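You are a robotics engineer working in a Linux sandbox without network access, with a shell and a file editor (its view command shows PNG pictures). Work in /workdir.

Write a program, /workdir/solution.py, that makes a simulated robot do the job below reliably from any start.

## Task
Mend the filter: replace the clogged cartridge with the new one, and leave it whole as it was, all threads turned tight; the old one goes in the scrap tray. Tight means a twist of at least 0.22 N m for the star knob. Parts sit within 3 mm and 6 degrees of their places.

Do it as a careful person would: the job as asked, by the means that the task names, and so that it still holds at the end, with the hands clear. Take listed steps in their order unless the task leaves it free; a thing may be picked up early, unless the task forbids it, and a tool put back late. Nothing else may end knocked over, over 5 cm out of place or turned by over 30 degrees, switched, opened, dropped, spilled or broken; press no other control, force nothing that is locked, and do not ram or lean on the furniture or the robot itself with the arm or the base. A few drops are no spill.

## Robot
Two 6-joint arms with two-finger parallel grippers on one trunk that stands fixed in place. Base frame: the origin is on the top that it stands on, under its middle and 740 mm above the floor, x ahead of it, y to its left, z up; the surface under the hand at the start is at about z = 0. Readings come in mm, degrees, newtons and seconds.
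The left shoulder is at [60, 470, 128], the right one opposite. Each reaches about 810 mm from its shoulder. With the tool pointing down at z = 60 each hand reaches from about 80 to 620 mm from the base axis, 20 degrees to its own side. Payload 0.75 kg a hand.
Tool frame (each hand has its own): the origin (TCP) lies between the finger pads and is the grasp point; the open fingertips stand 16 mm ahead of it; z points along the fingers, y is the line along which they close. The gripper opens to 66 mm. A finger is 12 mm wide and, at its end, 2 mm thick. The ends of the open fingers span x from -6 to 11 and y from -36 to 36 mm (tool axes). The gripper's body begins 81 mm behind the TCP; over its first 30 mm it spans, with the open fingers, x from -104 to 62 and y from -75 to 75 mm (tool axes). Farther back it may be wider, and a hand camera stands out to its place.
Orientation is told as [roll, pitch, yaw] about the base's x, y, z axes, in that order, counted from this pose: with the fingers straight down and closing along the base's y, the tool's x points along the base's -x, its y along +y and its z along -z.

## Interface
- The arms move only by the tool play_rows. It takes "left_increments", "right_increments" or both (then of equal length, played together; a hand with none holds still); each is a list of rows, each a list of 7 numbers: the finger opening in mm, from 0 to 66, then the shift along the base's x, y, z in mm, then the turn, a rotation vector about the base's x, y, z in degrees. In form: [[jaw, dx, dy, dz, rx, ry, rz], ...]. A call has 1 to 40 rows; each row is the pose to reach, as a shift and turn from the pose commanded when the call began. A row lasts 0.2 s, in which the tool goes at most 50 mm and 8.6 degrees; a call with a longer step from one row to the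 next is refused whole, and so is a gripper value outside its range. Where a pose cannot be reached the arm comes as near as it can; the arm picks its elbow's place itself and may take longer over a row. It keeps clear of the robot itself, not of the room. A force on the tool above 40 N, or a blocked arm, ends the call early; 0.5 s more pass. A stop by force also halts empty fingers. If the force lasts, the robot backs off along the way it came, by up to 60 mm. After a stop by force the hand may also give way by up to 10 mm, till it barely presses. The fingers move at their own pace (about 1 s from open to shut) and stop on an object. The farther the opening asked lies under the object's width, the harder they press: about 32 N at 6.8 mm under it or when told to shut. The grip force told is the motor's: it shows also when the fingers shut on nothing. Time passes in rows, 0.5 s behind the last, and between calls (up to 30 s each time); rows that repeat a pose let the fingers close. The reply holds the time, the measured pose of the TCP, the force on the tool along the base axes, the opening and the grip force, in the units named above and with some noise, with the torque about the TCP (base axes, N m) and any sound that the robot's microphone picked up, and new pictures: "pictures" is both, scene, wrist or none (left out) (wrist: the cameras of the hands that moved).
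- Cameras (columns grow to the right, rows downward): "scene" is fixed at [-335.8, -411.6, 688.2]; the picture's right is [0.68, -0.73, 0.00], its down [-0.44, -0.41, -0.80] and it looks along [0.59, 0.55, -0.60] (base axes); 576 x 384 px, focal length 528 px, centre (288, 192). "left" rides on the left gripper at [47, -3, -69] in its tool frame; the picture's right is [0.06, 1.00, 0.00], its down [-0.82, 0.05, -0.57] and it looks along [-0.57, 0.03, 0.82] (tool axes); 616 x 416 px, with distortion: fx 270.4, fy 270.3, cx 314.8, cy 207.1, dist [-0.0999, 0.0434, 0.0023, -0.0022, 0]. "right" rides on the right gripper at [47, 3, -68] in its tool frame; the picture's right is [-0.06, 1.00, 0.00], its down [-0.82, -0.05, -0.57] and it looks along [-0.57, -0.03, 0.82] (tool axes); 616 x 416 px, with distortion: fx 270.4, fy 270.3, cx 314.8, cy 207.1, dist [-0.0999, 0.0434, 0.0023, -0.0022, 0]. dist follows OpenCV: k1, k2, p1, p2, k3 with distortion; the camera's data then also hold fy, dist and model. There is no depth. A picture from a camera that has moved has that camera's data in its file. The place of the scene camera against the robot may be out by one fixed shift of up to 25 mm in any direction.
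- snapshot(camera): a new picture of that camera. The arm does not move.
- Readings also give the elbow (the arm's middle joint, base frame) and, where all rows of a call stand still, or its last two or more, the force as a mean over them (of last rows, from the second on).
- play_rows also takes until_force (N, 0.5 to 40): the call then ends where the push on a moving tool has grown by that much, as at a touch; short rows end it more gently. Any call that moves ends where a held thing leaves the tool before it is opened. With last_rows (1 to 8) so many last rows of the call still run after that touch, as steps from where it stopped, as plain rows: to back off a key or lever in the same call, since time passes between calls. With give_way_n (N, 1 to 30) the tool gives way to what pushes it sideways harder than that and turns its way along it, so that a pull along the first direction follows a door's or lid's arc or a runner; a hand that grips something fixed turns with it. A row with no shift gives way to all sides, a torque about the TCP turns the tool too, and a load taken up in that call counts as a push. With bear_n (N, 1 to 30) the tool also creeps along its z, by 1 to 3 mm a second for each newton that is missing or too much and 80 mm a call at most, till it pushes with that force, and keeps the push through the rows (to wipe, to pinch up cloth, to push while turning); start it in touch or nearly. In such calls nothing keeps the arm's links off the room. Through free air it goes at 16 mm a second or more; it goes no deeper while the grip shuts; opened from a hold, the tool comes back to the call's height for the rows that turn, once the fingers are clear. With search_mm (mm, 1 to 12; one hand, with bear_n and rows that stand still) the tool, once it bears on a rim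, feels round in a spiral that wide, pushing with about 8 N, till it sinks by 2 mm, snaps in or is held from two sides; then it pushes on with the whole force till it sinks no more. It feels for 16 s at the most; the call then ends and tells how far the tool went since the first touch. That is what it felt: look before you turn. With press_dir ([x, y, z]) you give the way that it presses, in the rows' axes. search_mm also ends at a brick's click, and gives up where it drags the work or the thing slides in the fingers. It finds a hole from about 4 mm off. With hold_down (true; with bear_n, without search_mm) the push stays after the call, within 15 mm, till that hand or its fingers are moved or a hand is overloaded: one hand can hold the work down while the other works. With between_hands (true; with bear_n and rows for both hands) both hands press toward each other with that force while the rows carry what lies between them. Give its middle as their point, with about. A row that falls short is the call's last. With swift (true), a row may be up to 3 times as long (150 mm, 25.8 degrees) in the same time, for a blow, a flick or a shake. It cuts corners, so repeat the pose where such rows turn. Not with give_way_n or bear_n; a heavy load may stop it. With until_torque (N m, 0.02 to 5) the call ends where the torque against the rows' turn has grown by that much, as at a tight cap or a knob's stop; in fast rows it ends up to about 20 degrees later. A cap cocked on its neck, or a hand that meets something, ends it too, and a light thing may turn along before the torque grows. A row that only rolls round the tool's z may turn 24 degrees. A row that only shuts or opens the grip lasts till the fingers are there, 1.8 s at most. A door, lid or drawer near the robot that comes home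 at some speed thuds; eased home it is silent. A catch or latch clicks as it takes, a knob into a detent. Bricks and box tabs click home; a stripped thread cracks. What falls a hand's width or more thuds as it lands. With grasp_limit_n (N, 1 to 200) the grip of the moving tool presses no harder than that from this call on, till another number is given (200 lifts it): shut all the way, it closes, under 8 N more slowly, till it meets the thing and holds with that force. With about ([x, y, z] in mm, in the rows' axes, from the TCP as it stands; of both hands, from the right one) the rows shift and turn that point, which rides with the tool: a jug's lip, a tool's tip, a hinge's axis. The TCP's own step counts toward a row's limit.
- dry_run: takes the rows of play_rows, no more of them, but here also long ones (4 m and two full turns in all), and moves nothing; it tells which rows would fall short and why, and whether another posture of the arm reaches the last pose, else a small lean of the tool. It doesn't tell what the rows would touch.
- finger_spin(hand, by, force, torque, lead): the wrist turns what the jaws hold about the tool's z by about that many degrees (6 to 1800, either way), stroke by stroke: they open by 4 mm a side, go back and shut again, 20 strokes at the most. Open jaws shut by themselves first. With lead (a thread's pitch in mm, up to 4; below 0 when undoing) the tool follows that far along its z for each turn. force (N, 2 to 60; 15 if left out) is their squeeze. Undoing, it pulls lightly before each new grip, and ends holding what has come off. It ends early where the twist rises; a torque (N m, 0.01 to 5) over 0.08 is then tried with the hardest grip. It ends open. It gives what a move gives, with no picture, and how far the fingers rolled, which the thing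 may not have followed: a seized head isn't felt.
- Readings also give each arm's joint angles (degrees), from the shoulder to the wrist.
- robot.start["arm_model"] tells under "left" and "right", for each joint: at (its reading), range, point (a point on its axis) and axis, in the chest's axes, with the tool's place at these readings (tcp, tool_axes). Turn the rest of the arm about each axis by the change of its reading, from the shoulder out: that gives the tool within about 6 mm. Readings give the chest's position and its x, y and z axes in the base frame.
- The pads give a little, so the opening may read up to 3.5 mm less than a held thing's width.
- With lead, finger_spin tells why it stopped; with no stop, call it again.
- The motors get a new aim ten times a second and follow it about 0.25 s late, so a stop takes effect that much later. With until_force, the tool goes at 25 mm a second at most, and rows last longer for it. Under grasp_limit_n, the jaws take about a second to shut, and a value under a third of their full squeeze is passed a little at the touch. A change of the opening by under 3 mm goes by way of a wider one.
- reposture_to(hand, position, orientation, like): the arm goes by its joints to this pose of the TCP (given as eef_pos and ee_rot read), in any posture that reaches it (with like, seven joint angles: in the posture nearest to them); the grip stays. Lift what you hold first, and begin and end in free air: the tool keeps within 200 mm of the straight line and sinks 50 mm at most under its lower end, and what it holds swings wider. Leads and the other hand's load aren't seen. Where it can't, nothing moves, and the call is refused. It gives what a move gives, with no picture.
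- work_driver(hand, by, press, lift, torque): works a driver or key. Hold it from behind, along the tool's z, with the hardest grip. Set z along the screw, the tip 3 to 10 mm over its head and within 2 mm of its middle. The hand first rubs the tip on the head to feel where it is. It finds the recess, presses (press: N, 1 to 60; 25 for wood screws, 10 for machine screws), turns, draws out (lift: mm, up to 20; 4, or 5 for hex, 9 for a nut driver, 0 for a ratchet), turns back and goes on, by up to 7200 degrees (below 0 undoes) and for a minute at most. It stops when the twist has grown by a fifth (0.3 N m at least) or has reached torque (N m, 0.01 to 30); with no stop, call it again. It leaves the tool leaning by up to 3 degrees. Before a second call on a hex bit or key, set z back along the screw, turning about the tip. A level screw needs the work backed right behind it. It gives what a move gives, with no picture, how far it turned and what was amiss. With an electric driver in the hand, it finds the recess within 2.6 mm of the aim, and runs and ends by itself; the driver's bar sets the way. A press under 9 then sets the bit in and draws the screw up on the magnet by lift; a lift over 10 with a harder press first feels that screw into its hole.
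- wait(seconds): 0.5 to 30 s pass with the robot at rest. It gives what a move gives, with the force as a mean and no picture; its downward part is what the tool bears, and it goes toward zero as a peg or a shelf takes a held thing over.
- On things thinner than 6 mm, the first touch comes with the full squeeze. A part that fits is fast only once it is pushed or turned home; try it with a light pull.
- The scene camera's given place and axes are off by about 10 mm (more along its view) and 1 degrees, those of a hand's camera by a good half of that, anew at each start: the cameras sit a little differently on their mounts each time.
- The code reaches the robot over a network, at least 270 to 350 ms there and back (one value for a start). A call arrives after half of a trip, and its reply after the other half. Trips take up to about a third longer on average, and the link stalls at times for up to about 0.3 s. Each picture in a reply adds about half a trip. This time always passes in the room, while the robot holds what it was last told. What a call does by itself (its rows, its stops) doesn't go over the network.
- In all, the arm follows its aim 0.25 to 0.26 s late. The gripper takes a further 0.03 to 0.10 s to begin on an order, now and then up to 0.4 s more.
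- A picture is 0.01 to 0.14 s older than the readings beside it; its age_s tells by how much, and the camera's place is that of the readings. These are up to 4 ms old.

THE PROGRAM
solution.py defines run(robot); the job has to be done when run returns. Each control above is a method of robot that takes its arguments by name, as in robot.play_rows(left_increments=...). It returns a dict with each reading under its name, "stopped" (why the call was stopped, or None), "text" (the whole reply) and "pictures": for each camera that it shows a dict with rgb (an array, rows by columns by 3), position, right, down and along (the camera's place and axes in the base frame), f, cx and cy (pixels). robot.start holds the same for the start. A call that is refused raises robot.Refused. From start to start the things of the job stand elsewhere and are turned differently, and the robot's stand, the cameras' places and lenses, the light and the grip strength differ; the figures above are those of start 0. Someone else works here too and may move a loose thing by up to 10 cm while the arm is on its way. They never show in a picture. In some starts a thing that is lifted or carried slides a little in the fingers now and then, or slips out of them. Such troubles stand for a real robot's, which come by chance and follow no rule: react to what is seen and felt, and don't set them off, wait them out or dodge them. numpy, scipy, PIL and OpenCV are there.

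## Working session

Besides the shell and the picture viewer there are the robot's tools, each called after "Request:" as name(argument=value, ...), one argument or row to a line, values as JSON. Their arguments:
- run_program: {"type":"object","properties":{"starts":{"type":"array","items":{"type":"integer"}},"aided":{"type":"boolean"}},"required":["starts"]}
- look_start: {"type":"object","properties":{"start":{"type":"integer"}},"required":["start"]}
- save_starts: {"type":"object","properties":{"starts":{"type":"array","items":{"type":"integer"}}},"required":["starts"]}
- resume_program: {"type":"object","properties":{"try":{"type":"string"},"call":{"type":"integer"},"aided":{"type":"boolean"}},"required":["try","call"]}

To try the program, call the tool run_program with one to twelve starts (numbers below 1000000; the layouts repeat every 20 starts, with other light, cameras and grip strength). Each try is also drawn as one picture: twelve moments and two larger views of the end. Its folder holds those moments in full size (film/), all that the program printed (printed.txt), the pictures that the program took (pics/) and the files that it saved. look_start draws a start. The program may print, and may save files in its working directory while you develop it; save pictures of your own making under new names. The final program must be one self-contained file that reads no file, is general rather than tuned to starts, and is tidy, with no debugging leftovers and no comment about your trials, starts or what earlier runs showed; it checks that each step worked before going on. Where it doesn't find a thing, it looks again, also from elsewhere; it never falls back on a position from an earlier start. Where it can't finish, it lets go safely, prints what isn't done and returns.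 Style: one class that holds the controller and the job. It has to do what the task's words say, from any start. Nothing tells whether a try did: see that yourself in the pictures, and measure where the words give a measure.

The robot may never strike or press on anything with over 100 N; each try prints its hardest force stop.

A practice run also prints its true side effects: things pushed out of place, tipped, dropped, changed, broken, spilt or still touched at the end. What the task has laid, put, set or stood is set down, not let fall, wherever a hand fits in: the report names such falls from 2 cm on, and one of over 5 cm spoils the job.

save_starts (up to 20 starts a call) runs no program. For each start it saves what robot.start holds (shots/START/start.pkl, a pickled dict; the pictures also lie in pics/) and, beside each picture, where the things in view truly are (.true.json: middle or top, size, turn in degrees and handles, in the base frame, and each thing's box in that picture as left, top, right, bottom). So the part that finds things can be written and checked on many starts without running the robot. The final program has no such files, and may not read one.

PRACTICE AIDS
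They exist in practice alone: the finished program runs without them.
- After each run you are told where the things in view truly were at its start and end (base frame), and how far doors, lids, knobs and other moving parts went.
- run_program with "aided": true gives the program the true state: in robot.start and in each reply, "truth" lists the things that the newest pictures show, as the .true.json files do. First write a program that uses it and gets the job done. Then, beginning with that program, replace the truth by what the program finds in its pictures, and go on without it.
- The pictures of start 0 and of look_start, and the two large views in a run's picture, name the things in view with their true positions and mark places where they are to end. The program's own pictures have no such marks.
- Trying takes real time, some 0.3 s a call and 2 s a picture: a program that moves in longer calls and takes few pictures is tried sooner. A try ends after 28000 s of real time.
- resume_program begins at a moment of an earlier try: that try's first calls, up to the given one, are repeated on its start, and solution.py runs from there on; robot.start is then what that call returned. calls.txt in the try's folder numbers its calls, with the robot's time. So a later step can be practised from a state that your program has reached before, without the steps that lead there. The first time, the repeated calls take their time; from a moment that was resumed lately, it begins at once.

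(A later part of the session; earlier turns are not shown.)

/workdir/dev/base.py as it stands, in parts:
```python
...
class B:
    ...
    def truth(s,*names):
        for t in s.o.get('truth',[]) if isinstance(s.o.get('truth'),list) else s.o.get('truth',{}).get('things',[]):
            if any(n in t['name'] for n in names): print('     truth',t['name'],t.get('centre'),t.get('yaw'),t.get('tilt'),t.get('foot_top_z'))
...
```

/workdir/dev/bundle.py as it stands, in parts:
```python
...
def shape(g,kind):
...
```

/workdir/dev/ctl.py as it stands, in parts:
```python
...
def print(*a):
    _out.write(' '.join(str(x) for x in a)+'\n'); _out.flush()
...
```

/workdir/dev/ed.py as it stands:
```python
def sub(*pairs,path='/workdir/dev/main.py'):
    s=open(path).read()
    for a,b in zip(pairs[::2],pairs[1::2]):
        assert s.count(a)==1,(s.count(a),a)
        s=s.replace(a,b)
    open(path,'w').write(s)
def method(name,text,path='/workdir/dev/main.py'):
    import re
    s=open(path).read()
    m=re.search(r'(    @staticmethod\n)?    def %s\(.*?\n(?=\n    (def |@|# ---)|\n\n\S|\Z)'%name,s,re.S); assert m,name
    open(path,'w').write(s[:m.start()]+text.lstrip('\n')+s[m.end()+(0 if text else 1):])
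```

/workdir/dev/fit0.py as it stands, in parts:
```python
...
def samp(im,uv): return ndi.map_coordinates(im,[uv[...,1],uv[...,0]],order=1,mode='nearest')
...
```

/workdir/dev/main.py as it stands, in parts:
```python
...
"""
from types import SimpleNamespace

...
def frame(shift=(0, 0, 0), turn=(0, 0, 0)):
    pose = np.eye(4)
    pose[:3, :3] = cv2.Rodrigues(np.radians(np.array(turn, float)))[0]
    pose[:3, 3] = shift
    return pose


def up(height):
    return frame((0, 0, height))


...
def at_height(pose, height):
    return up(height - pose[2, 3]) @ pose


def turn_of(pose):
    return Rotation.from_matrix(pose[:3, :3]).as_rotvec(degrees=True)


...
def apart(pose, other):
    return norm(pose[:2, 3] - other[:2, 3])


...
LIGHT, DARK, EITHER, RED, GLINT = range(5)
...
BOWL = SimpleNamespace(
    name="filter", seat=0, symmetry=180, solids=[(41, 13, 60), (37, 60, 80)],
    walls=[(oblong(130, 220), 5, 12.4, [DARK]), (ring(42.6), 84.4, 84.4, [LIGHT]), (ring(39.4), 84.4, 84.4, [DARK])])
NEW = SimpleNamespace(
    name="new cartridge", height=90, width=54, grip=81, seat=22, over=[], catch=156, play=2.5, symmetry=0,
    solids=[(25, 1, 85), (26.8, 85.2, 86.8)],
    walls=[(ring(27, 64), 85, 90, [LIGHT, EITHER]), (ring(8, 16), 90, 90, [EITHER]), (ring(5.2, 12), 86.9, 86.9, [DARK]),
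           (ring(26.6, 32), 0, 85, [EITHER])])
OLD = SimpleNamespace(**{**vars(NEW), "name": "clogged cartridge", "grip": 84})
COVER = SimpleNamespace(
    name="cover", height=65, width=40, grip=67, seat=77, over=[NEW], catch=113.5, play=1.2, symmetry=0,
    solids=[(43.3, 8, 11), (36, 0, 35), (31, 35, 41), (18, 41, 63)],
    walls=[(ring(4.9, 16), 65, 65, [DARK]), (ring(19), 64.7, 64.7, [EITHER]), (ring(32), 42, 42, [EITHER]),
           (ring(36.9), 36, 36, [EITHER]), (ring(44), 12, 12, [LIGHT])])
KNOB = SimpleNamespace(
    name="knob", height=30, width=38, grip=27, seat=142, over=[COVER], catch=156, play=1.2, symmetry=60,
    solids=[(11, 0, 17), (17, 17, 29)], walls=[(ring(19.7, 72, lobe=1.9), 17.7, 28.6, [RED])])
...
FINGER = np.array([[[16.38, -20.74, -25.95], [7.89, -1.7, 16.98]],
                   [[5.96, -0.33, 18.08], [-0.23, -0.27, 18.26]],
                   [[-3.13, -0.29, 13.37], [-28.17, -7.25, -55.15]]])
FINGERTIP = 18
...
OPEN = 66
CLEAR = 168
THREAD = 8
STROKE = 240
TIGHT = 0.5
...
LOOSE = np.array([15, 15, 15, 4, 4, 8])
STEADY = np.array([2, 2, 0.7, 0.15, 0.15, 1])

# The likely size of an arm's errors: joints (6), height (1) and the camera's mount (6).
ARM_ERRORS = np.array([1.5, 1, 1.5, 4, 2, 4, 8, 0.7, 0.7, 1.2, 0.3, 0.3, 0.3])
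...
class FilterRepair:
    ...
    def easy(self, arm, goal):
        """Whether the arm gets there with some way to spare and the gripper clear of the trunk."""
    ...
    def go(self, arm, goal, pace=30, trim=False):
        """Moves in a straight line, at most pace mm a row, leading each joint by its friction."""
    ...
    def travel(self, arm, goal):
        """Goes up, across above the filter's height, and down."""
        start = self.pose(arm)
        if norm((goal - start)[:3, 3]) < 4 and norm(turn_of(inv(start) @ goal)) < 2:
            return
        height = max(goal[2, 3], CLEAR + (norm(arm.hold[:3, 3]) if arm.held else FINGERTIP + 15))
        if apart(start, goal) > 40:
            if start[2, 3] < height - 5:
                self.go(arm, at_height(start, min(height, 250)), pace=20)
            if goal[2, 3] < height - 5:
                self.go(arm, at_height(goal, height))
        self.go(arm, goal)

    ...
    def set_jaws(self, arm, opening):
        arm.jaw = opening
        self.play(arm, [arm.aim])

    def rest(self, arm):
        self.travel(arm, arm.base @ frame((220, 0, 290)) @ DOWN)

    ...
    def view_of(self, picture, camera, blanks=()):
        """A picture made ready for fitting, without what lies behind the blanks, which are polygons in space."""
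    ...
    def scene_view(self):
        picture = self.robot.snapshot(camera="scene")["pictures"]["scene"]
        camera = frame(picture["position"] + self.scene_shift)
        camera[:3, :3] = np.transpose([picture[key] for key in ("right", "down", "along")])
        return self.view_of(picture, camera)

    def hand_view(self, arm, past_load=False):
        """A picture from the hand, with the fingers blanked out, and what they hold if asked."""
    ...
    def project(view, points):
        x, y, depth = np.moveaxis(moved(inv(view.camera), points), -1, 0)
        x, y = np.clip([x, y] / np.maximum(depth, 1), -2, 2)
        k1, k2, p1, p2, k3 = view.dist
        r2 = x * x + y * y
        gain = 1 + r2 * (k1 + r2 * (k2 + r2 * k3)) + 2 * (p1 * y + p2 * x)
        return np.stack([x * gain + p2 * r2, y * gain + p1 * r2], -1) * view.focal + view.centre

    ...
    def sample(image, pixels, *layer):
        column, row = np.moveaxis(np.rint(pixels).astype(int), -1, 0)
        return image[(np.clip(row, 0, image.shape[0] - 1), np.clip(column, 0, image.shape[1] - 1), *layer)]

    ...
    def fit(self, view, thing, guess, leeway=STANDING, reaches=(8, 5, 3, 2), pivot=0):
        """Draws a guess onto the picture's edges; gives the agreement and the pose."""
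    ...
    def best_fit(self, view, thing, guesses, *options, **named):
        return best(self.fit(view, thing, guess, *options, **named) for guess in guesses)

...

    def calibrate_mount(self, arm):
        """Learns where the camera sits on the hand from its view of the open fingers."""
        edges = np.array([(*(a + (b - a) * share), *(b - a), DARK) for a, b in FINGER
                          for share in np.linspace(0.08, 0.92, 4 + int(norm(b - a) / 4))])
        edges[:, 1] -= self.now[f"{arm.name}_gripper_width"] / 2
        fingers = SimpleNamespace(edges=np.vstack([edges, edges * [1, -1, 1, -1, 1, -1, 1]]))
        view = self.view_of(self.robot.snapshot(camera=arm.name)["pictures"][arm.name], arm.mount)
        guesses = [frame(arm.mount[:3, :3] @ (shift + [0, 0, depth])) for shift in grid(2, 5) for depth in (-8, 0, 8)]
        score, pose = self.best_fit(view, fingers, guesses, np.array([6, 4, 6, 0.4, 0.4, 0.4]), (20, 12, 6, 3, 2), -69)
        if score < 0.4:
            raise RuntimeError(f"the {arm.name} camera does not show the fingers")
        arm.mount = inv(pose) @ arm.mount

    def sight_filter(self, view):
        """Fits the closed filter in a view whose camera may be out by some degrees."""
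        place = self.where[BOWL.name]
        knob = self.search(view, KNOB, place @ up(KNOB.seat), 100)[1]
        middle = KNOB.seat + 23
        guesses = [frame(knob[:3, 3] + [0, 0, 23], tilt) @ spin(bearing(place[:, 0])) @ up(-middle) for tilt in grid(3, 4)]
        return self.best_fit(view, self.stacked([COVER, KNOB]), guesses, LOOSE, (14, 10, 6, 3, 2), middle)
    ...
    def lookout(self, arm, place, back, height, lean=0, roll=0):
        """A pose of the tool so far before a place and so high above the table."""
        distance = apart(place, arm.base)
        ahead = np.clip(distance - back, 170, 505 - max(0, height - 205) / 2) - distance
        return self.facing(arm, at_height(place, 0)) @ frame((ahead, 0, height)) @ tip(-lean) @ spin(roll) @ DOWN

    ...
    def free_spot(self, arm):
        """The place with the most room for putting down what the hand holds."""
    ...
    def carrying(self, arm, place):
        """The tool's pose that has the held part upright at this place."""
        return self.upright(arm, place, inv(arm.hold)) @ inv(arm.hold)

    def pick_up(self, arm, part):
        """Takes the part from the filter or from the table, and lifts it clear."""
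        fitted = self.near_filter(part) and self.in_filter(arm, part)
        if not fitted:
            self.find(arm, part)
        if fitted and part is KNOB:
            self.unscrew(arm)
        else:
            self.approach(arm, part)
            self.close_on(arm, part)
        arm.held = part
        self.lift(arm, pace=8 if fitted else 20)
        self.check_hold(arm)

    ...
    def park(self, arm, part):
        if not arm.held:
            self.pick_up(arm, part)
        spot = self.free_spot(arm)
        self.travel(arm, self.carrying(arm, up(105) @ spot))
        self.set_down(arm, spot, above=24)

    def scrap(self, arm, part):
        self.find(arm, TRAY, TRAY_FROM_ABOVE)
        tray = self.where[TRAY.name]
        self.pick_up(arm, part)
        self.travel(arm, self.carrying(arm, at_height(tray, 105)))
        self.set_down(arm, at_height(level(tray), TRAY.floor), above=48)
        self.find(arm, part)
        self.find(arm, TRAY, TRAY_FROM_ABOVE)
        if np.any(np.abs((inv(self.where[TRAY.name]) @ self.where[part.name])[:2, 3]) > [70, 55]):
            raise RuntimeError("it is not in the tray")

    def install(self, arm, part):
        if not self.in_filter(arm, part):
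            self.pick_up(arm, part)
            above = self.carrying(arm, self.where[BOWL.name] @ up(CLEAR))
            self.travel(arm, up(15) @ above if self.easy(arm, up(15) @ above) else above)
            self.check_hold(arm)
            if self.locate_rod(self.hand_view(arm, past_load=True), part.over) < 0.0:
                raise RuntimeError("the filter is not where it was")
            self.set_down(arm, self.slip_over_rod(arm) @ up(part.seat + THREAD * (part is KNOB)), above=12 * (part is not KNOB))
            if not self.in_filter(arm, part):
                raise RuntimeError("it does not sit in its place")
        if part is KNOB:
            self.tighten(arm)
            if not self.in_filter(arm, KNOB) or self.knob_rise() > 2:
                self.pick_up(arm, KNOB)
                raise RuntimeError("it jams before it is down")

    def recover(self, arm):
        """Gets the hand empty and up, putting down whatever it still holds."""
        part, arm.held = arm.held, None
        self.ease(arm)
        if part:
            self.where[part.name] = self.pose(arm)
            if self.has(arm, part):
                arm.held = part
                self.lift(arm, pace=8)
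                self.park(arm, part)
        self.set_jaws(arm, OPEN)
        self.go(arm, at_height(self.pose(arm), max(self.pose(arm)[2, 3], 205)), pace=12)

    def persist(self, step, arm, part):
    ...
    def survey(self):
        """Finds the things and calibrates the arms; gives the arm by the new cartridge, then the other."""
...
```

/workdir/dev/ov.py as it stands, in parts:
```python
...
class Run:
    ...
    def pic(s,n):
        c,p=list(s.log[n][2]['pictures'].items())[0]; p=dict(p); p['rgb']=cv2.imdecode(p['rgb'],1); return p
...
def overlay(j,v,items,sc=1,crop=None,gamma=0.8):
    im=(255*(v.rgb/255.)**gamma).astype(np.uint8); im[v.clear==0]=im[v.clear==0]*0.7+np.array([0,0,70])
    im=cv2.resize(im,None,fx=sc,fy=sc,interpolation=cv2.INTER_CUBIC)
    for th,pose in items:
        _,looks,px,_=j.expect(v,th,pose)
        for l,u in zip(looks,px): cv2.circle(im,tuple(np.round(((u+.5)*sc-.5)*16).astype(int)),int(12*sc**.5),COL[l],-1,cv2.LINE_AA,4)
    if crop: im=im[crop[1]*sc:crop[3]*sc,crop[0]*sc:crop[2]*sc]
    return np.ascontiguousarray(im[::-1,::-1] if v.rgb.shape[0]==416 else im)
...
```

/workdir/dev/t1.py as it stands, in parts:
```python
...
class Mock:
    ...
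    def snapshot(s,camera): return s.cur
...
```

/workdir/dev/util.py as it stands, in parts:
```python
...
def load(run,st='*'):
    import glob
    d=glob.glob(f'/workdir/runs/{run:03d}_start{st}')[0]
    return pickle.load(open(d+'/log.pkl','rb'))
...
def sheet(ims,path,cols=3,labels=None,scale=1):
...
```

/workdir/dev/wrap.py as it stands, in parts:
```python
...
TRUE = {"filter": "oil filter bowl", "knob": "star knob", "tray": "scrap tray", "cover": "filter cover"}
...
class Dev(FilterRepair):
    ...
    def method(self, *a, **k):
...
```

View /tmp/a.png

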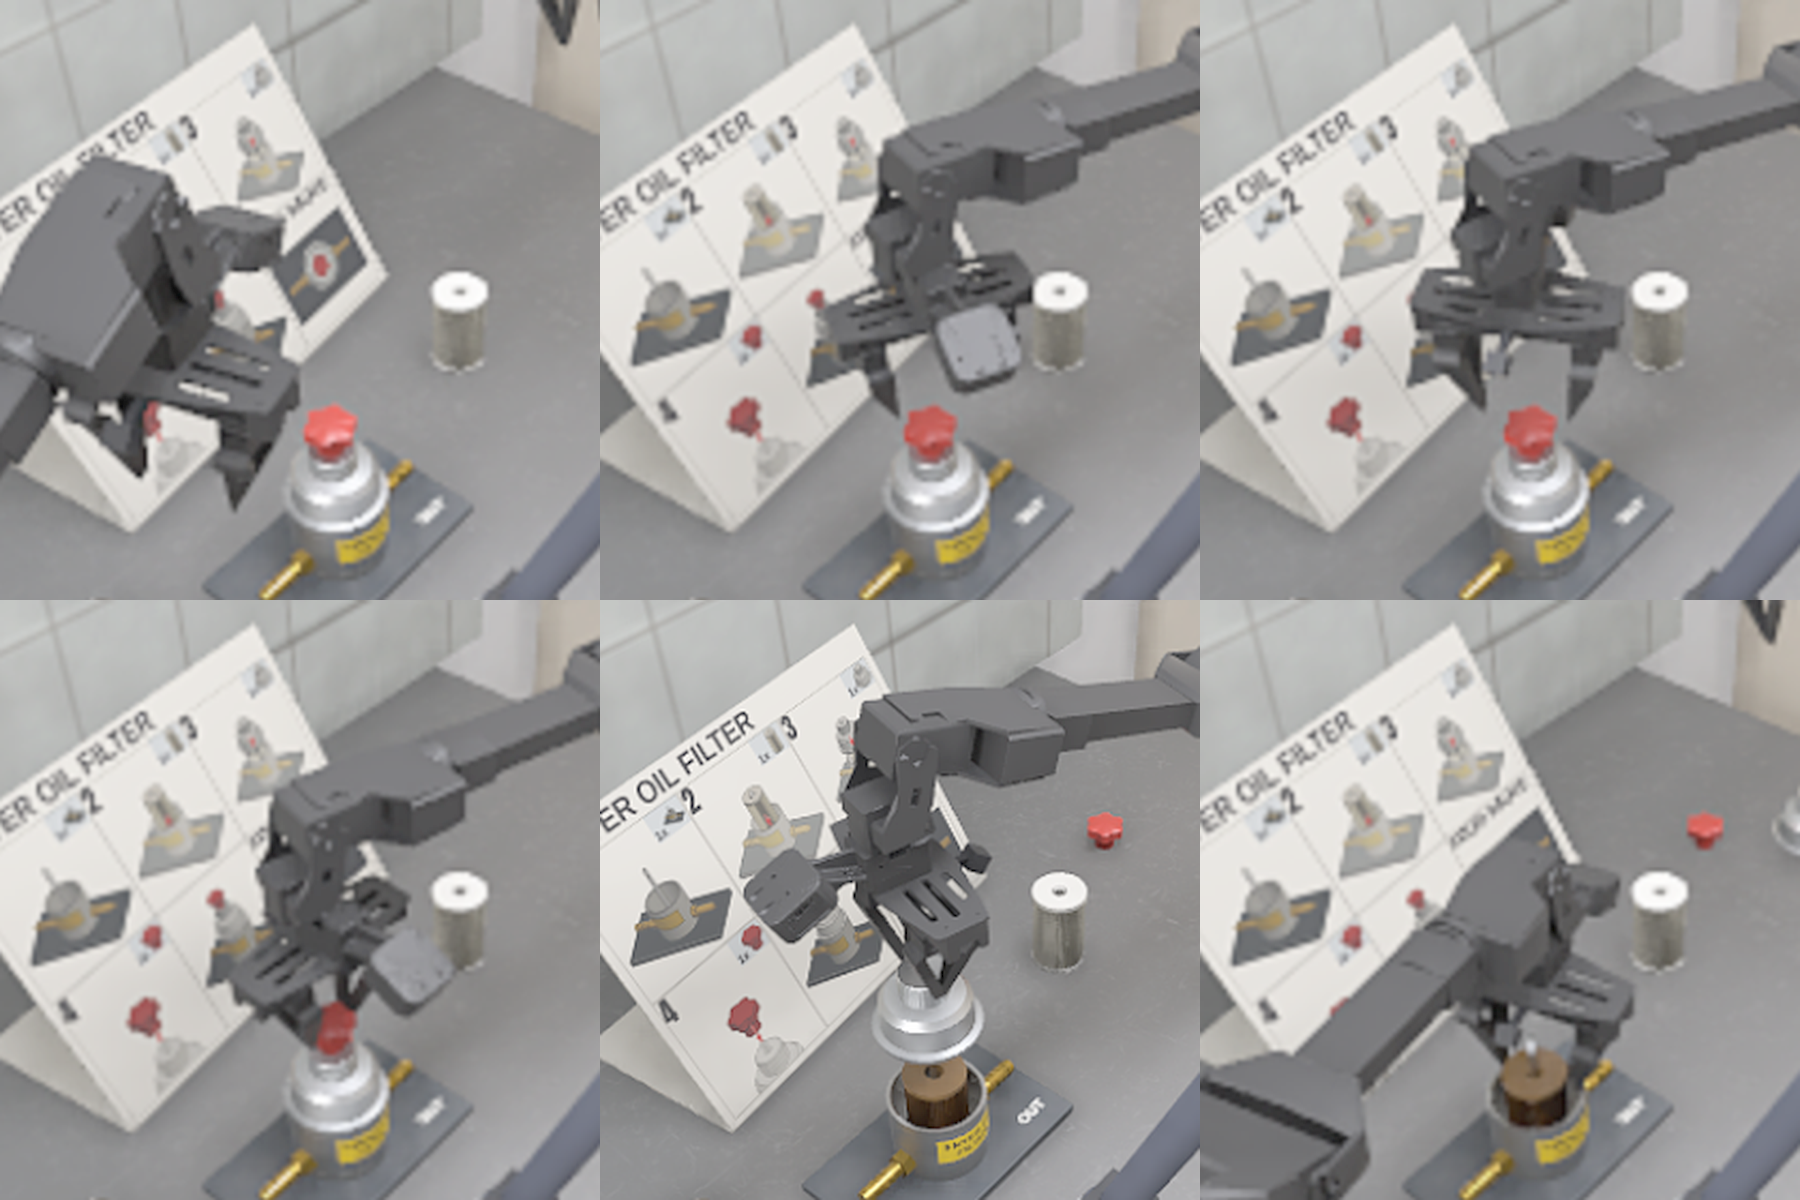

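```bash
cd /workdir/dev; cp main.py main_v2.py; python - <<'E'
from ed import *
sub('from types import','from itertools import groupby\nfrom types import',
'CLEAR = 168\n','CLEAR = 168\nLOW = 50\n',
'''        height = max(goal[2, 3], CLEAR + (norm(arm.hold[:3, 3]) if arm.held else FINGERTIP + 15))
''','''        height = max(goal[2, 3], CLEAR + FINGERTIP + 15)
''',
'''        """Goes up, across above the filter's height, and down."""''','''        """Takes the empty hand up, across above the filter's height, and down."""''',
'''        self.lift(arm, pace=8 if fitted else 20)
''','''        self.lift(arm)
''',
'''                self.lift(arm, pace=8)
''','''                self.lift(arm)
''',
'''        self.travel(arm, self.carrying(arm, up(105) @ spot))
''','''        self.carry(arm, spot)
''',
'''        self.travel(arm, self.carrying(arm, at_height(tray, 105)))
''','''        self.carry(arm, tray)
''',
'above=48','above=44',
'''            above = self.carrying(arm, self.where[BOWL.name] @ up(CLEAR))
            self.travel(arm, up(15) @ above if self.easy(arm, up(15) @ above) else above)
''','''            self.carry(arm, self.where[BOWL.name])
''')
method('lift','''
    def headroom(self, arm, place):
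        """The height at which the held part clears what stands round this place."""
        if apart(place, self.where[BOWL.name]) < 140:
            return CLEAR
        return max([LOW] + [part.height + 20 for part in (NEW, COVER)
                            if part.name != arm.held.name and apart(place, self.where[part.name]) < 110])

    def lift(self, arm):
        pose = self.pose(arm) @ arm.hold
        height = max(pose[2, 3], self.headroom(arm, pose))
        self.go(arm, at_height(pose, height) @ inv(arm.hold), pace=8 if height >= CLEAR else 15)

    def carry(self, arm, place):
        """Takes the held part to above a place, as low as the things on the way allow."""
        start = self.pose(arm) @ arm.hold
        way = [frame(point) for point in np.linspace(start[:3, 3], place[:3, 3], 40)]
        for height, (*stretch,) in groupby(way, lambda station: self.headroom(arm, station)):
            for station in (stretch[0], stretch[-1]):
                goal = self.carrying(arm, at_height(station, height))
                if height == CLEAR and self.easy(arm, up(10) @ goal):
                    goal = up(10) @ goal
                if norm((goal - self.pose(arm))[:3, 3]) > 4:
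                    self.go(arm, goal)
''')
E
cat > drop.py <<'E'


def experiment(self):
    fitter, helper = self.survey()
    rng = np.random.default_rng(int(abs(self.now["left_joint angles"][0]) * 1000 + abs(fitter.errors[0]) * 1e5))
    for arm, part in ((fitter, KNOB), (fitter, COVER), (helper, OLD), (fitter, NEW)):
        self.rest(helper if arm is fitter else fitter)
        try:
            self.persist(self.pick_up, arm, part)
        except LookupError:
            continue
        spot = self.free_spot(arm)
        self.carry(arm, spot)
        goal = self.carrying(arm, up(rng.uniform(80, 160)) @ spot)
        self.go(arm, goal @ frame(turn=(*rng.normal(0, 14 if part is not COVER else 28, 2), 0)))
        arm.held = None
        self.set_jaws(arm, OPEN)
        self.go(arm, self.lookout(arm, spot, 60, 300))
        place, t = spot, None
        for back, height, roll, off in ((60, 300, 0, 0), (60, 300, 0, 40), (45, 205, 0, 20), (45, 205, 0, 0), (0, 125, rng.uniform(-90, 90), 0)):
            if height < 200 and (abs(place[1, 3]) > 540 or apart(place, spot) > 90):
                break
            self.travel(arm, self.lookout(arm, frame((*rng.normal(0, off, 2), 0)) @ place, back, height, 0, roll))
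            view = self.hand_view(arm)
            t = self.robot.truth.get(TRUE.get(part.name, part.name))
            Dev.fits.append(("sample", view.meta, (part,), {}, (0, place), self.robot.truth))
            if not t:
                self.scene_view()
                t = self.robot.truth.get(TRUE.get(part.name, part.name))
            if t:
                place = frame((*t["centre"][:2], 0))
        self.where[part.name] = place
        self.rest(arm)
        view = self.scene_view()
        Dev.fits.append(("sample", view.meta, (part,), {}, (0, place), self.robot.truth))
        print(part.name, "moved", round(apart(place, spot)), t and (t["centre"][2], t.get("tilt")), end="; ")


Dev.run = experiment
E
cat main.py wrap.py drop.py > ../solution.py; python -c "import ast;ast.parse(open('../solution.py').read())"
```

```text
(no output)
```

Request:
run_program(
  starts=[0,7,9,11,12,14,22,39],
  aided=true,
)

```text
start 0: the program ran to its end; ended at 458 s after 223 calls; force stops 0; side effects: filter old was dropped, not set down; picture: runs/019_start0/film.png
truly, at the start (base frame, mm): new cartridge middle [225.0, -269.0, 45.0], turned -105.0 degrees; filter cover middle [240.0, -50.0, 110.0], turned -90.0 degrees; star knob middle [240.0, -50.0, 157.0], turned -90.0 degrees; filter scrap top [150.0, 224.0, 4.0], turned -55.0 degrees; oil filter bowl middle [240.0, -50.0, 78.0], turned -90.0 degrees; scrap tray middle [150.0, 224.0, 18.0], turned -55.0 degrees; oil filter leaflet middle [535.0, -46.0, 133.0], turned -102.0 degrees
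truly, at the end (base frame, mm): new cartridge middle [391.0, -410.0, 45.0], turned -163.0 degrees; filter cover middle [182.0, -354.0, 34.0], turned -126.0 degrees; star knob middle [448.0, -523.0, 15.0], turned -23.0 degrees; clogged cartridge middle [279.0, 397.0, 45.0], turned -32.0 degrees; filter scrap top [150.0, 224.0, 4.0], turned -55.0 degrees; scrap tray middle [150.0, 224.0, 18.0], turned -55.0 degrees
knob moved 147 (15.0, 0); cover moved 172 (34.0, 121); clogged cartridge moved 51 (45.0, 0); new cartridge: the right arm was stopped: stopped in row 8 (right hand): the held thing left the tool; the commanded pose is now the measured one
new cartridge moved 55 (45.0, 0); clock 457.9 calls 224 cpu 28

start 7: the program ran to its end; ended at 465 s after 218 calls; force stops 0; side effects: filter old was dropped, not set down; picture: runs/019_start7/film.png
truly, at the start (base frame, mm): new cartridge middle [112.0, -260.0, 45.0], turned 172.0 degrees; filter cover middle [140.0, -50.0, 110.0], turned -90.0 degrees; star knob middle [140.0, -50.0, 157.0], turned -90.0 degrees; filter scrap top [80.0, 237.0, 4.0], turned -84.0 degrees; oil filter leaflet middle [377.0, 8.0, 133.0], turned -72.0 degrees; oil filter bowl middle [140.0, -50.0, 78.0], turned -90.0 degrees
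truly, at the end (base frame, mm): new cartridge middle [321.0, -417.0, 45.0], turned 115.0 degrees; filter cover middle [239.0, -349.0, 33.0], turned -139.0 degrees; star knob middle [397.0, -201.0, 18.0], turned 13.0 degrees; clogged cartridge middle [215.0, 427.0, 45.0], turned -34.0 degrees; filter scrap top [80.0, 237.0, 4.0], turned -84.0 degrees; scrap tray middle [80.0, 237.0, 18.0], turned -84.0 degrees
knob moved 221 (18.0, 180); cover moved 5 (33.0, 0); clogged cartridge moved 52 (45.0, 0); new cartridge moved 17 (45.0, 0); clock 464.0 calls 219 cpu 27

start 9: the program ran to its end; ended at 319 s after 139 calls; force stops 0; side effects: filter cover is still touched; picture: runs/019_start9/film.png
truly, at the start (base frame, mm): new cartridge middle [164.0, -233.0, 45.0], turned 30.0 degrees; filter cover middle [140.0, -50.0, 110.0], turned -90.0 degrees; star knob middle [140.0, -50.0, 157.0], turned -90.0 degrees; filter scrap top [223.0, 219.0, 4.0], turned -55.0 degrees; oil filter leaflet middle [408.0, -130.0, 133.0], turned -88.0 degrees; oil filter bowl middle [140.0, -50.0, 78.0], turned -90.0 degrees; scrap tray middle [223.0, 219.0, 18.0], turned -55.0 degrees
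truly, at the end (base frame, mm): new cartridge middle [164.0, -233.0, 45.0], turned 30.0 degrees; filter cover middle [342.0, -511.0, 80.0], turned -177.0 degrees; star knob middle [229.0, -455.0, 19.0], turned 36.0 degrees; clogged cartridge middle [140.0, -50.0, 67.0], turned -90.0 degrees; filter scrap top [223.0, 219.0, 4.0], turned -55.0 degrees; scrap tray middle [223.0, 219.0, 18.0], turned -55.0 degrees; oil filter leaflet middle [408.0, -130.0, 133.0], turned -88.0 degrees
knob moved 51 (19.0, 90); Traceback (most recent call last):
  File "solution.py", line 1085, in run
    Dev(tap).run()
    ~~~~~~~~~~~~^^
  File "solution.py", line 1107, in experiment
    self.go(arm, goal @ frame(turn=(*rng.normal(0, 14 if part is not COVER else 28, 2), 0)))
    ~~~~~~~^^^^^^^^^^^^^^^^^^^^^^^^^^^^^^^^^^^^^^^^^^^^^^^^^^^^^^^^^^^^^^^^^^^^^^^^^^^^^^^^^
  File "solution.py", line 1030, in method
    r = getattr(FilterRepair, name)(self, *a, **k)
  File "solution.py", line 266, in go
    start, first, last = self.pose(arm), self.joints(arm), self.joints_for(arm, goal)
                                                           ~~~~~~~~~~~~~~~^^^^^^^^^^^
  File "solution.py", line 202, in joints_for
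    raise RuntimeError(f"a joint of the {arm.name} arm would be at its end")
RuntimeError: a joint of the right arm would be at its end

clock 318.5 calls 140 cpu 22

start 11: the program ran to its end; ended at 494 s after 221 calls; force stops 0; side effects: filter old was dropped, not set down; picture: runs/019_start11/film.png
truly, at the start (base frame, mm): new cartridge middle [266.0, -264.0, 45.0], turned -136.0 degrees; filter cover middle [190.0, 0.0, 110.0], turned -90.0 degrees; star knob middle [190.0, 0.0, 157.0], turned -90.0 degrees; filter scrap top [275.0, 281.0, 4.0], turned -120.0 degrees; oil filter leaflet middle [472.0, -90.0, 133.0], turned -83.0 degrees; oil filter bowl middle [190.0, 0.0, 78.0], turned -90.0 degrees; scrap tray middle [275.0, 281.0, 18.0], turned -120.0 degrees
truly, at the end (base frame, mm): new cartridge middle [327.0, -468.0, 45.0], turned 175.0 degrees; filter cover middle [568.0, -441.0, 34.0], turned 127.0 degrees; star knob middle [341.0, -253.0, 15.0], turned 109.0 degrees; clogged cartridge middle [380.0, 535.0, 45.0], turned 5.0 degrees; filter scrap top [275.0, 281.0, 4.0], turned -120.0 degrees; scrap tray middle [275.0, 281.0, 18.0], turned -120.0 degrees
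knob moved 185 (15.0, 180); cover moved 226 (34.0, 121); clogged cartridge moved 43 (45.0, 0); new cartridge moved 34 (45.0, 0); clock 493.4 calls 222 cpu 28

start 12: the program ran to its end; ended at 515 s after 235 calls; force stops 0; side effects: filter old was dropped, not set down; picture: runs/019_start12/film.png
truly, at the start (base frame, mm): new cartridge middle [215.0, 212.0, 45.0], turned -91.0 degrees; filter cover middle [160.0, 50.0, 110.0], turned 90.0 degrees; star knob middle [160.0, 50.0, 157.0], turned 90.0 degrees; filter scrap top [129.0, -209.0, 4.0], turned 100.0 degrees; oil filter bowl middle [160.0, 50.0, 78.0], turned 90.0 degrees; scrap tray middle [129.0, -209.0, 18.0], turned 100.0 degrees
truly, at the end (base frame, mm): new cartridge middle [384.0, 420.0, 27.0], turned -61.0 degrees; filter cover middle [396.0, 321.0, 33.0], turned 163.0 degrees; star knob middle [265.0, 463.0, 17.0], turned 125.0 degrees; clogged cartridge middle [298.0, -317.0, 27.0], turned 63.0 degrees; filter scrap top [129.0, -209.0, 4.0], turned 100.0 degrees; scrap tray middle [129.0, -209.0, 18.0], turned 100.0 degrees
knob moved 90 (17.0, 65); cover moved 88 (33.0, 0); clogged cartridge moved 82 (27.0, 90); new cartridge moved 87 (27.0, 90); clock 514.2 calls 236 cpu 30

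start 14: the program ran to its end; ended at 466 s after 218 calls; force stops 0; side effects: filter knob on the floor; filter old was dropped, not set down; picture: runs/019_start14/film.png
truly, at the start (base frame, mm): new cartridge middle [263.0, 308.0, 45.0], turned 31.0 degrees; filter cover middle [160.0, 100.0, 110.0], turned 90.0 degrees; star knob middle [160.0, 100.0, 157.0], turned 90.0 degrees; filter scrap top [66.0, -181.0, 4.0], turned 76.0 degrees
truly, at the end (base frame, mm): new cartridge middle [315.0, 430.0, 45.0], turned 70.0 degrees; filter cover middle [272.0, 498.0, 33.0], turned 167.0 degrees; clogged cartridge middle [251.0, -292.0, 45.0], turned 62.0 degrees; filter scrap top [66.0, -181.0, 4.0], turned 76.0 degrees
knob moved 622 (-725.0, 180); cover moved 50 (33.0, 0); clogged cartridge moved 30 (45.0, 0); new cartridge moved 27 (45.0, 0); clock 465.4 calls 219 cpu 28

start 22: the program ran to its end; ended at 16 s after 8 calls; force stops 0; side effects: none; picture: runs/019_start22/film.png
truly, at the start (base frame, mm): new cartridge middle [105.0, -147.0, 45.0], turned -138.0 degrees; filter cover middle [240.0, -50.0, 110.0], turned -90.0 degrees; star knob middle [240.0, -50.0, 157.0], turned -90.0 degrees; filter scrap top [256.0, 181.0, 4.0], turned -85.0 degrees; oil filter bowl middle [240.0, -50.0, 78.0], turned -90.0 degrees; scrap tray middle [256.0, 181.0, 18.0], turned -85.0 degrees; oil filter leaflet middle [540.0, 45.0, 133.0], turned -87.0 degrees
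truly, at the end (base frame, mm): new cartridge middle [105.0, -147.0, 45.0], turned -138.0 degrees; filter cover middle [240.0, -50.0, 110.0], turned -90.0 degrees; star knob middle [240.0, -50.0, 157.0], turned -90.0 degrees; filter scrap top [256.0, 181.0, 4.0], turned -85.0 degrees; scrap tray middle [256.0, 181.0, 18.0], turned -85.0 degrees
Traceback (most recent call last):
  File "solution.py", line 1085, in run
    Dev(tap).run()
    ~~~~~~~~~~~~^^
  File "solution.py", line 1096, in experiment
    fitter, helper = self.survey()
                     ~~~~~~~~~~~^^
  File "solution.py", line 1030, in method
    r = getattr(FilterRepair, name)(self, *a, **k)
  File "solution.py", line 910, in survey
    self.calibrate_mount(arm)
    ~~~~~~~~~~~~~~~~~~~~^^^^^
  File "solution.py", line 516, in calibrate_mount
    raise RuntimeError(f"the {arm.name} camera does not show the fingers")
RuntimeError: the right camera does not show the fingers

clock 15.6 calls 9 cpu 1

start 39: the program ran to its end; ended at 473 s after 214 calls; force stops 0; side effects: none; picture: runs/019_start39/film.png
truly, at the start (base frame, mm): new cartridge middle [132.0, -247.0, 45.0], turned -131.0 degrees; filter cover middle [190.0, 0.0, 110.0], turned -90.0 degrees; star knob middle [190.0, 0.0, 157.0], turned -90.0 degrees; filter scrap top [240.0, 273.0, 4.0], turned -91.0 degrees; oil filter leaflet middle [440.0, -128.0, 133.0], turned -98.0 degrees; oil filter bowl middle [190.0, 0.0, 78.0], turned -90.0 degrees; scrap tray middle [240.0, 273.0, 18.0], turned -91.0 degrees
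truly, at the end (base frame, mm): new cartridge middle [199.0, -214.0, 45.0], turned -141.0 degrees; filter cover middle [314.0, -488.0, 33.0], turned -171.0 degrees; star knob middle [193.0, -488.0, 15.0], turned -146.0 degrees; clogged cartridge middle [298.0, 514.0, 45.0], turned -8.0 degrees; filter scrap top [240.0, 273.0, 4.0], turned -91.0 degrees; scrap tray middle [240.0, 273.0, 18.0], turned -91.0 degrees; oil filter leaflet middle [440.0, -128.0, 133.0], turned -98.0 degrees
knob moved 69 (15.0, 180); cover moved 10 (33.0, 0); clogged cartridge moved 42 (45.0, 0); new cartridge moved 39 (45.0, 0); clock 472.0 calls 215 cpu 27
```

```bash
cd /workdir/dev; cat > t11.py <<'E'
from ov import *
S=[]
for d in sorted(glob.glob('/workdir/runs/01[5-9]_start*')+glob.glob('/workdir/runs/0[2-9]?_start*')):
    run,st=d.split('/')[-1].split('_start')
    try: R=Run(int(run),st)
    except Exception: continue
    for i,f in enumerate([f for f in R.fits if hasattr(f[2][0],'edges')]):
        S.append((f[4][0],int(run),int(st),i,f,R.pic(f[1][0])))
S.sort(key=lambda s:s[0]); pickle.dump(S,open('/tmp/fing.pkl','wb'))
print(len(S),[(round(s[0],2),*s[1:4]) for s in S[:14]],S[len(S)//2][0])
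ims=[]
for s in S[:6]:
    v=R.j.view_of(s[5],*s[4][1][1:]); ims.append(overlay(R.j,v,[(s[4][2][0],s[4][4][1])],gamma=.6)); print(s[4][4][1][:3,3],turn_of(s[4][4][1]))
sheet(ims,'/tmp/a.png',3,[str((round(s[0],2),*s[1:4])) for s in S[:6]])
E
python t11.py
```

```text
104 [(0.39, 19, 22, 1), (0.47, 17, 22, 1), (0.71, 18, 40, 0), (0.73, 19, 22, 0), (0.74, 17, 22, 0), (0.76, 18, 41, 0), (0.76, 19, 7, 0), (0.76, 15, 7, 0), (0.76, 15, 2, 0), (0.77, 17, 21, 0), (0.77, 17, 26, 1), (0.79, 18, 38, 1), (0.79, 17, 25, 0), (0.8, 17, 27, 0)] 0.8394742230630097
[10.7 -1.7 -4. ] [0.1 0.1 0.1]
[11.  -2.  -3.3] [-0.1 -0.1 -0.7]
[ 6.2  1.4 -6.7] [-0.  -0.3  0. ]
[ 4.6  4.  -5.5] [ 0.3 -0.2 -0.1]
[ 4.6  4.  -5.4] [ 0.3 -0.2 -0.2]
[ 4.2  5.5 -8.1] [ 0.3 -0.1  0.2]
```

View /tmp/a.png

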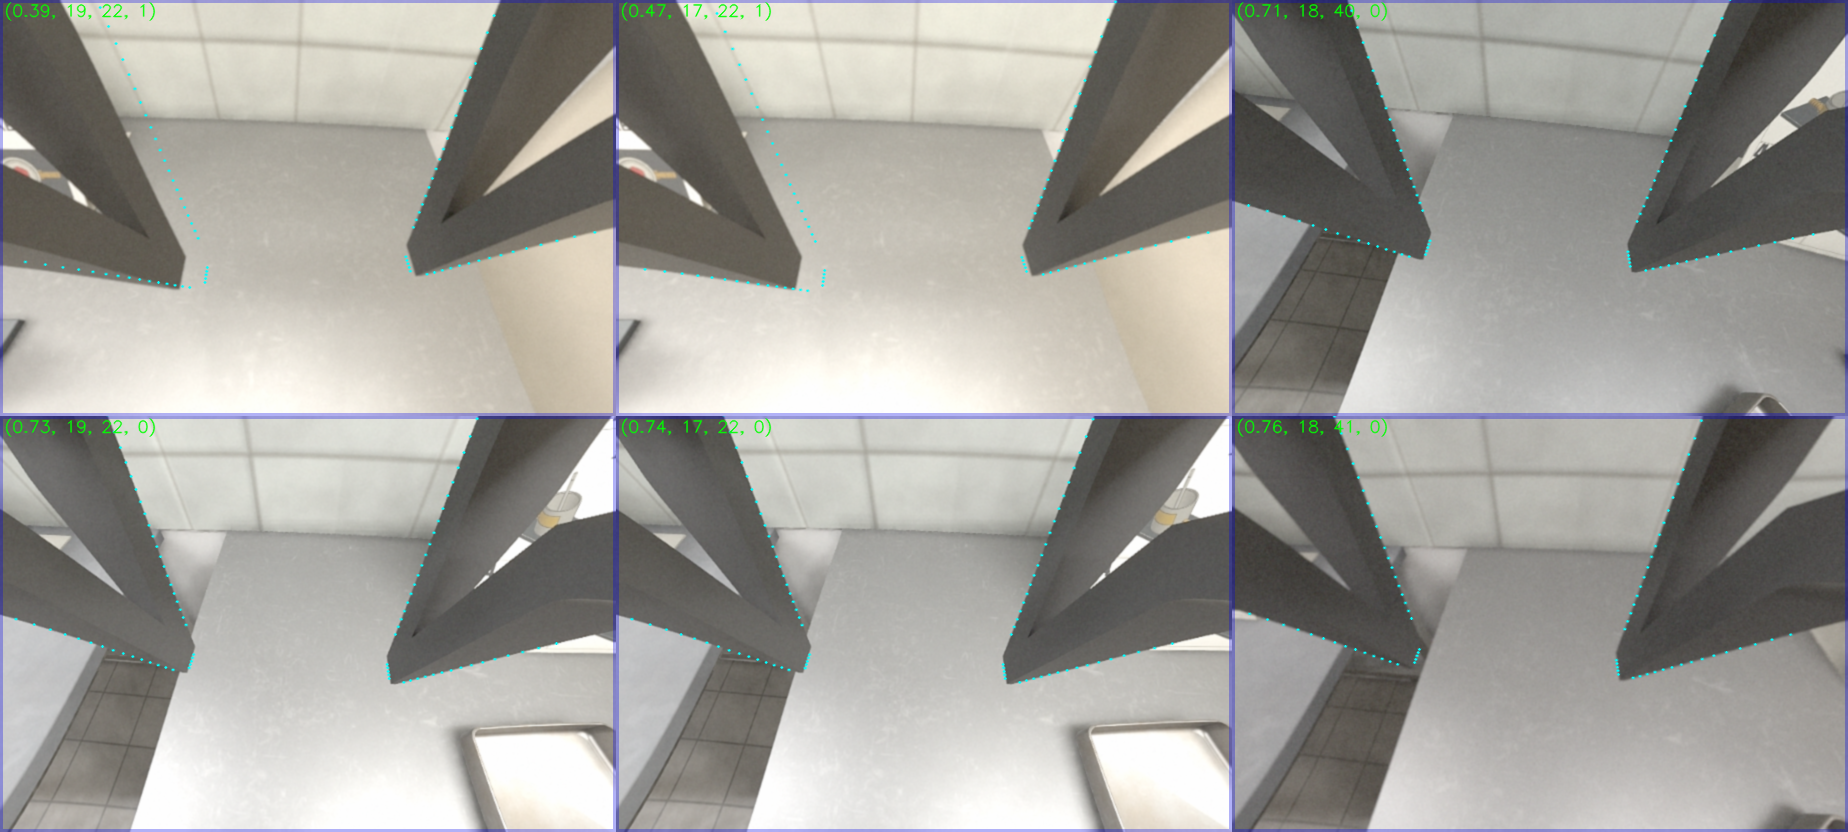

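```bash
cd /workdir/dev; python - <<'E'
from ed import *
method('calibrate_mount','''
    def calibrate_mount(self, arm):
        """Learns where the camera sits on the hand from its view of the open fingers."""
        edges = np.array([(*(a + (b - a) * share), *(b - a), DARK) for a, b in FINGER
                          for share in np.linspace(0.08, 0.92, 4 + int(norm(b - a) / 4))])
        edges[:, 1] -= self.now[f"{arm.name}_gripper_width"] / 2
        fingers = SimpleNamespace(edges=np.vstack([edges, edges * [1, -1, 1, -1, 1, -1, 1]]))
        guesses = [frame(arm.mount[:3, :3] @ (shift + [0, 0, depth]))
                   for shift in grid(3, 6) for depth in range(-24, 25, 8)]
        for _ in range(3):
            view = self.view_of(self.robot.snapshot(camera=arm.name)["pictures"][arm.name], arm.mount)
            pose = self.best_fit(view, fingers, guesses, MOUNTED, (20, 12, 6, 3, 2), arm.mount[2, 3])[1]
            score, pose = self.fit(view, fingers, pose, MOUNTED, pivot=arm.mount[2, 3])
            if score > 0.55:
                arm.mount = inv(pose) @ arm.mount
                return
            self.roll(arm, 40)
        raise RuntimeError(f"the {arm.name} camera does not show the fingers")
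''')
sub('''STEADY = np.array([2, 2, 0.7, 0.15, 0.15, 1])
''','''STEADY = np.array([2, 2, 0.7, 0.15, 0.15, 1])
MOUNTED = np.array([6, 4, 6, 0.4, 0.4, 0.4])
''')
E
cat > t12.py <<'E'
from ov import *
import time
S=pickle.load(open('/tmp/fing.pkl','rb'))[int(sys.argv[1])::2]; R=Run(19,22); j=R.j; out=[]
for s in S:
    a=j.arms[s[3]]; m=a.mount=s[4][1][1]; j.robot=SimpleNamespace(snapshot=lambda camera:{'pictures':{camera:s[5]}})
    sc=[]; f=FilterRepair.fit
    j.fit=lambda *x,**k:(sc.append(f(j,*x,**k)),sc[-1])[1]
    t=time.time(); j.calibrate_mount(a); e=inv(m)@a.mount; d=inv(inv(s[4][4][1])@m)@a.mount
    out.append(np.r_[s[0],sc[-1][0],e[:3,3],turn_of(e),d[:3,3],turn_of(d),time.time()-t])
out=np.array(out); np.set_printoptions(precision=2); print(out[:3]); print(out[1:].std(0)); print(out[1:].min(0)); print(out[1:].max(0))
E
export OMP_NUM_THREADS=1; (python t12.py 0 > /tmp/o1 & python t12.py 1 > /tmp/o2; wait); cat /tmp/o1 /tmp/o2
```

```text
[[ 0.39  0.82 -0.95  3.37 18.95 -0.24  0.02 -0.07 -3.1  -2.89  9.61 -0.19 -0.11 -0.01  0.75]
 [ 0.71  0.71 -1.83  1.64  8.95  0.39  0.03 -0.02 -0.    0.09 -0.04  0.07  0.    0.    0.72]
 [ 0.74  0.72 -4.59  0.76  6.94  0.27  0.27  0.34 -0.16  0.1  -0.03  0.08  0.13  0.04  0.72]]
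[0.04 0.04 3.34 3.36 6.13 0.33 0.4  0.33 0.16 0.1  0.11 0.07 0.1  0.02 0.03]
[  0.71   0.71  -6.66  -5.36 -12.77  -0.75  -0.78  -0.69  -0.34  -0.21  -0.27  -0.17  -0.17  -0.04   0.71]
[ 0.89  0.89  8.11  6.93 17.52  0.58  0.77  0.71  0.25  0.24  0.21  0.15  0.22  0.04  0.81]
[[ 0.47  0.82 -0.94  3.38 18.95 -0.22  0.03 -0.06 -4.13 -3.7  10.05 -0.3   0.51 -0.59  0.75]
 [ 0.73  0.73 -4.65  0.79  6.93  0.3   0.31  0.34 -0.18  0.11 -0.04  0.08  0.14  0.04  0.72]
 [ 0.76  0.75 -6.4  -1.27  8.73  0.14  0.48  0.07 -0.18  0.07 -0.18  0.02  0.13  0.02  0.72]]
[0.03 0.03 2.99 2.33 5.83 0.36 0.38 0.27 0.15 0.12 0.12 0.08 0.1  0.02 0.03]
[  0.73   0.73  -7.5   -4.74 -12.78  -0.58  -1.04  -0.54  -0.32  -0.16  -0.37  -0.12  -0.32  -0.04   0.71]
[ 0.89  0.89  5.05  4.22 13.39  1.07  0.71  0.56  0.51  0.43  0.24  0.27  0.2   0.05  0.81]
```

```bash
cd /workdir/dev; cat > samp.py <<'E'
from ov import *
TRUE={"knob":"star knob","cover":"filter cover"}
def collect():
    S=[]
    for d in sorted(glob.glob('/workdir/runs/01[89]_start*')+glob.glob('/workdir/runs/0[2-9]?_start*')):
        run,st=d.split('/')[-1].split('_start'); R=Run(int(run),st); seen=set()
        for f in R.fits:
            n=f[1][0]
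            if n in seen or hasattr(f[2][0],'edges'): continue
            seen.add(n)
            for nm in('knob','cover','new cartridge','clogged cartridge'):
                t=f[5].get(TRUE.get(nm,nm))
                if t and t.get('tilt',0)>30 and 0<t['centre'][2]<40:
                    p=R.pic(n); v=R.j.view_of(p,*f[1][1:]); c=np.array(t['centre']); px=R.j.project(v,c)
                    if R.j.sample(v.clear,px) and (norm(c-v.camera[:3,3])<430 or v.rgb.shape[0]==384 and f[2][0].name==nm): S.append((nm,t,int(run),int(st),n,p,f[1]))
    pickle.dump(S,open('/tmp/samp.pkl','wb')); return S
if __name__=='__main__':
    S=collect(); j=Run(19,22).j; ims=[];L=[]
    for nm,t,run,st,n,p,meta in S:
        v=j.view_of(p,*meta[1:]); c=np.array(t['centre']); d=norm(c-v.camera[:3,3])
        if d>300: continue
        px=j.project(v,c); h=int((32 if nm=='knob' else 70)*270/d)
        im=cv2.getRectSubPix(p['rgb'],(2*h,2*h),tuple(px)); ims.append(cv2.resize(im[::-1,::-1],(260,260),interpolation=cv2.INTER_CUBIC)); L.append(f'{st}#{n} {t["tilt"]}')
    print(len(S),len(ims)); sheet(ims,'/tmp/a.png',7,L)
E
python samp.py
```

```text
82 30
```

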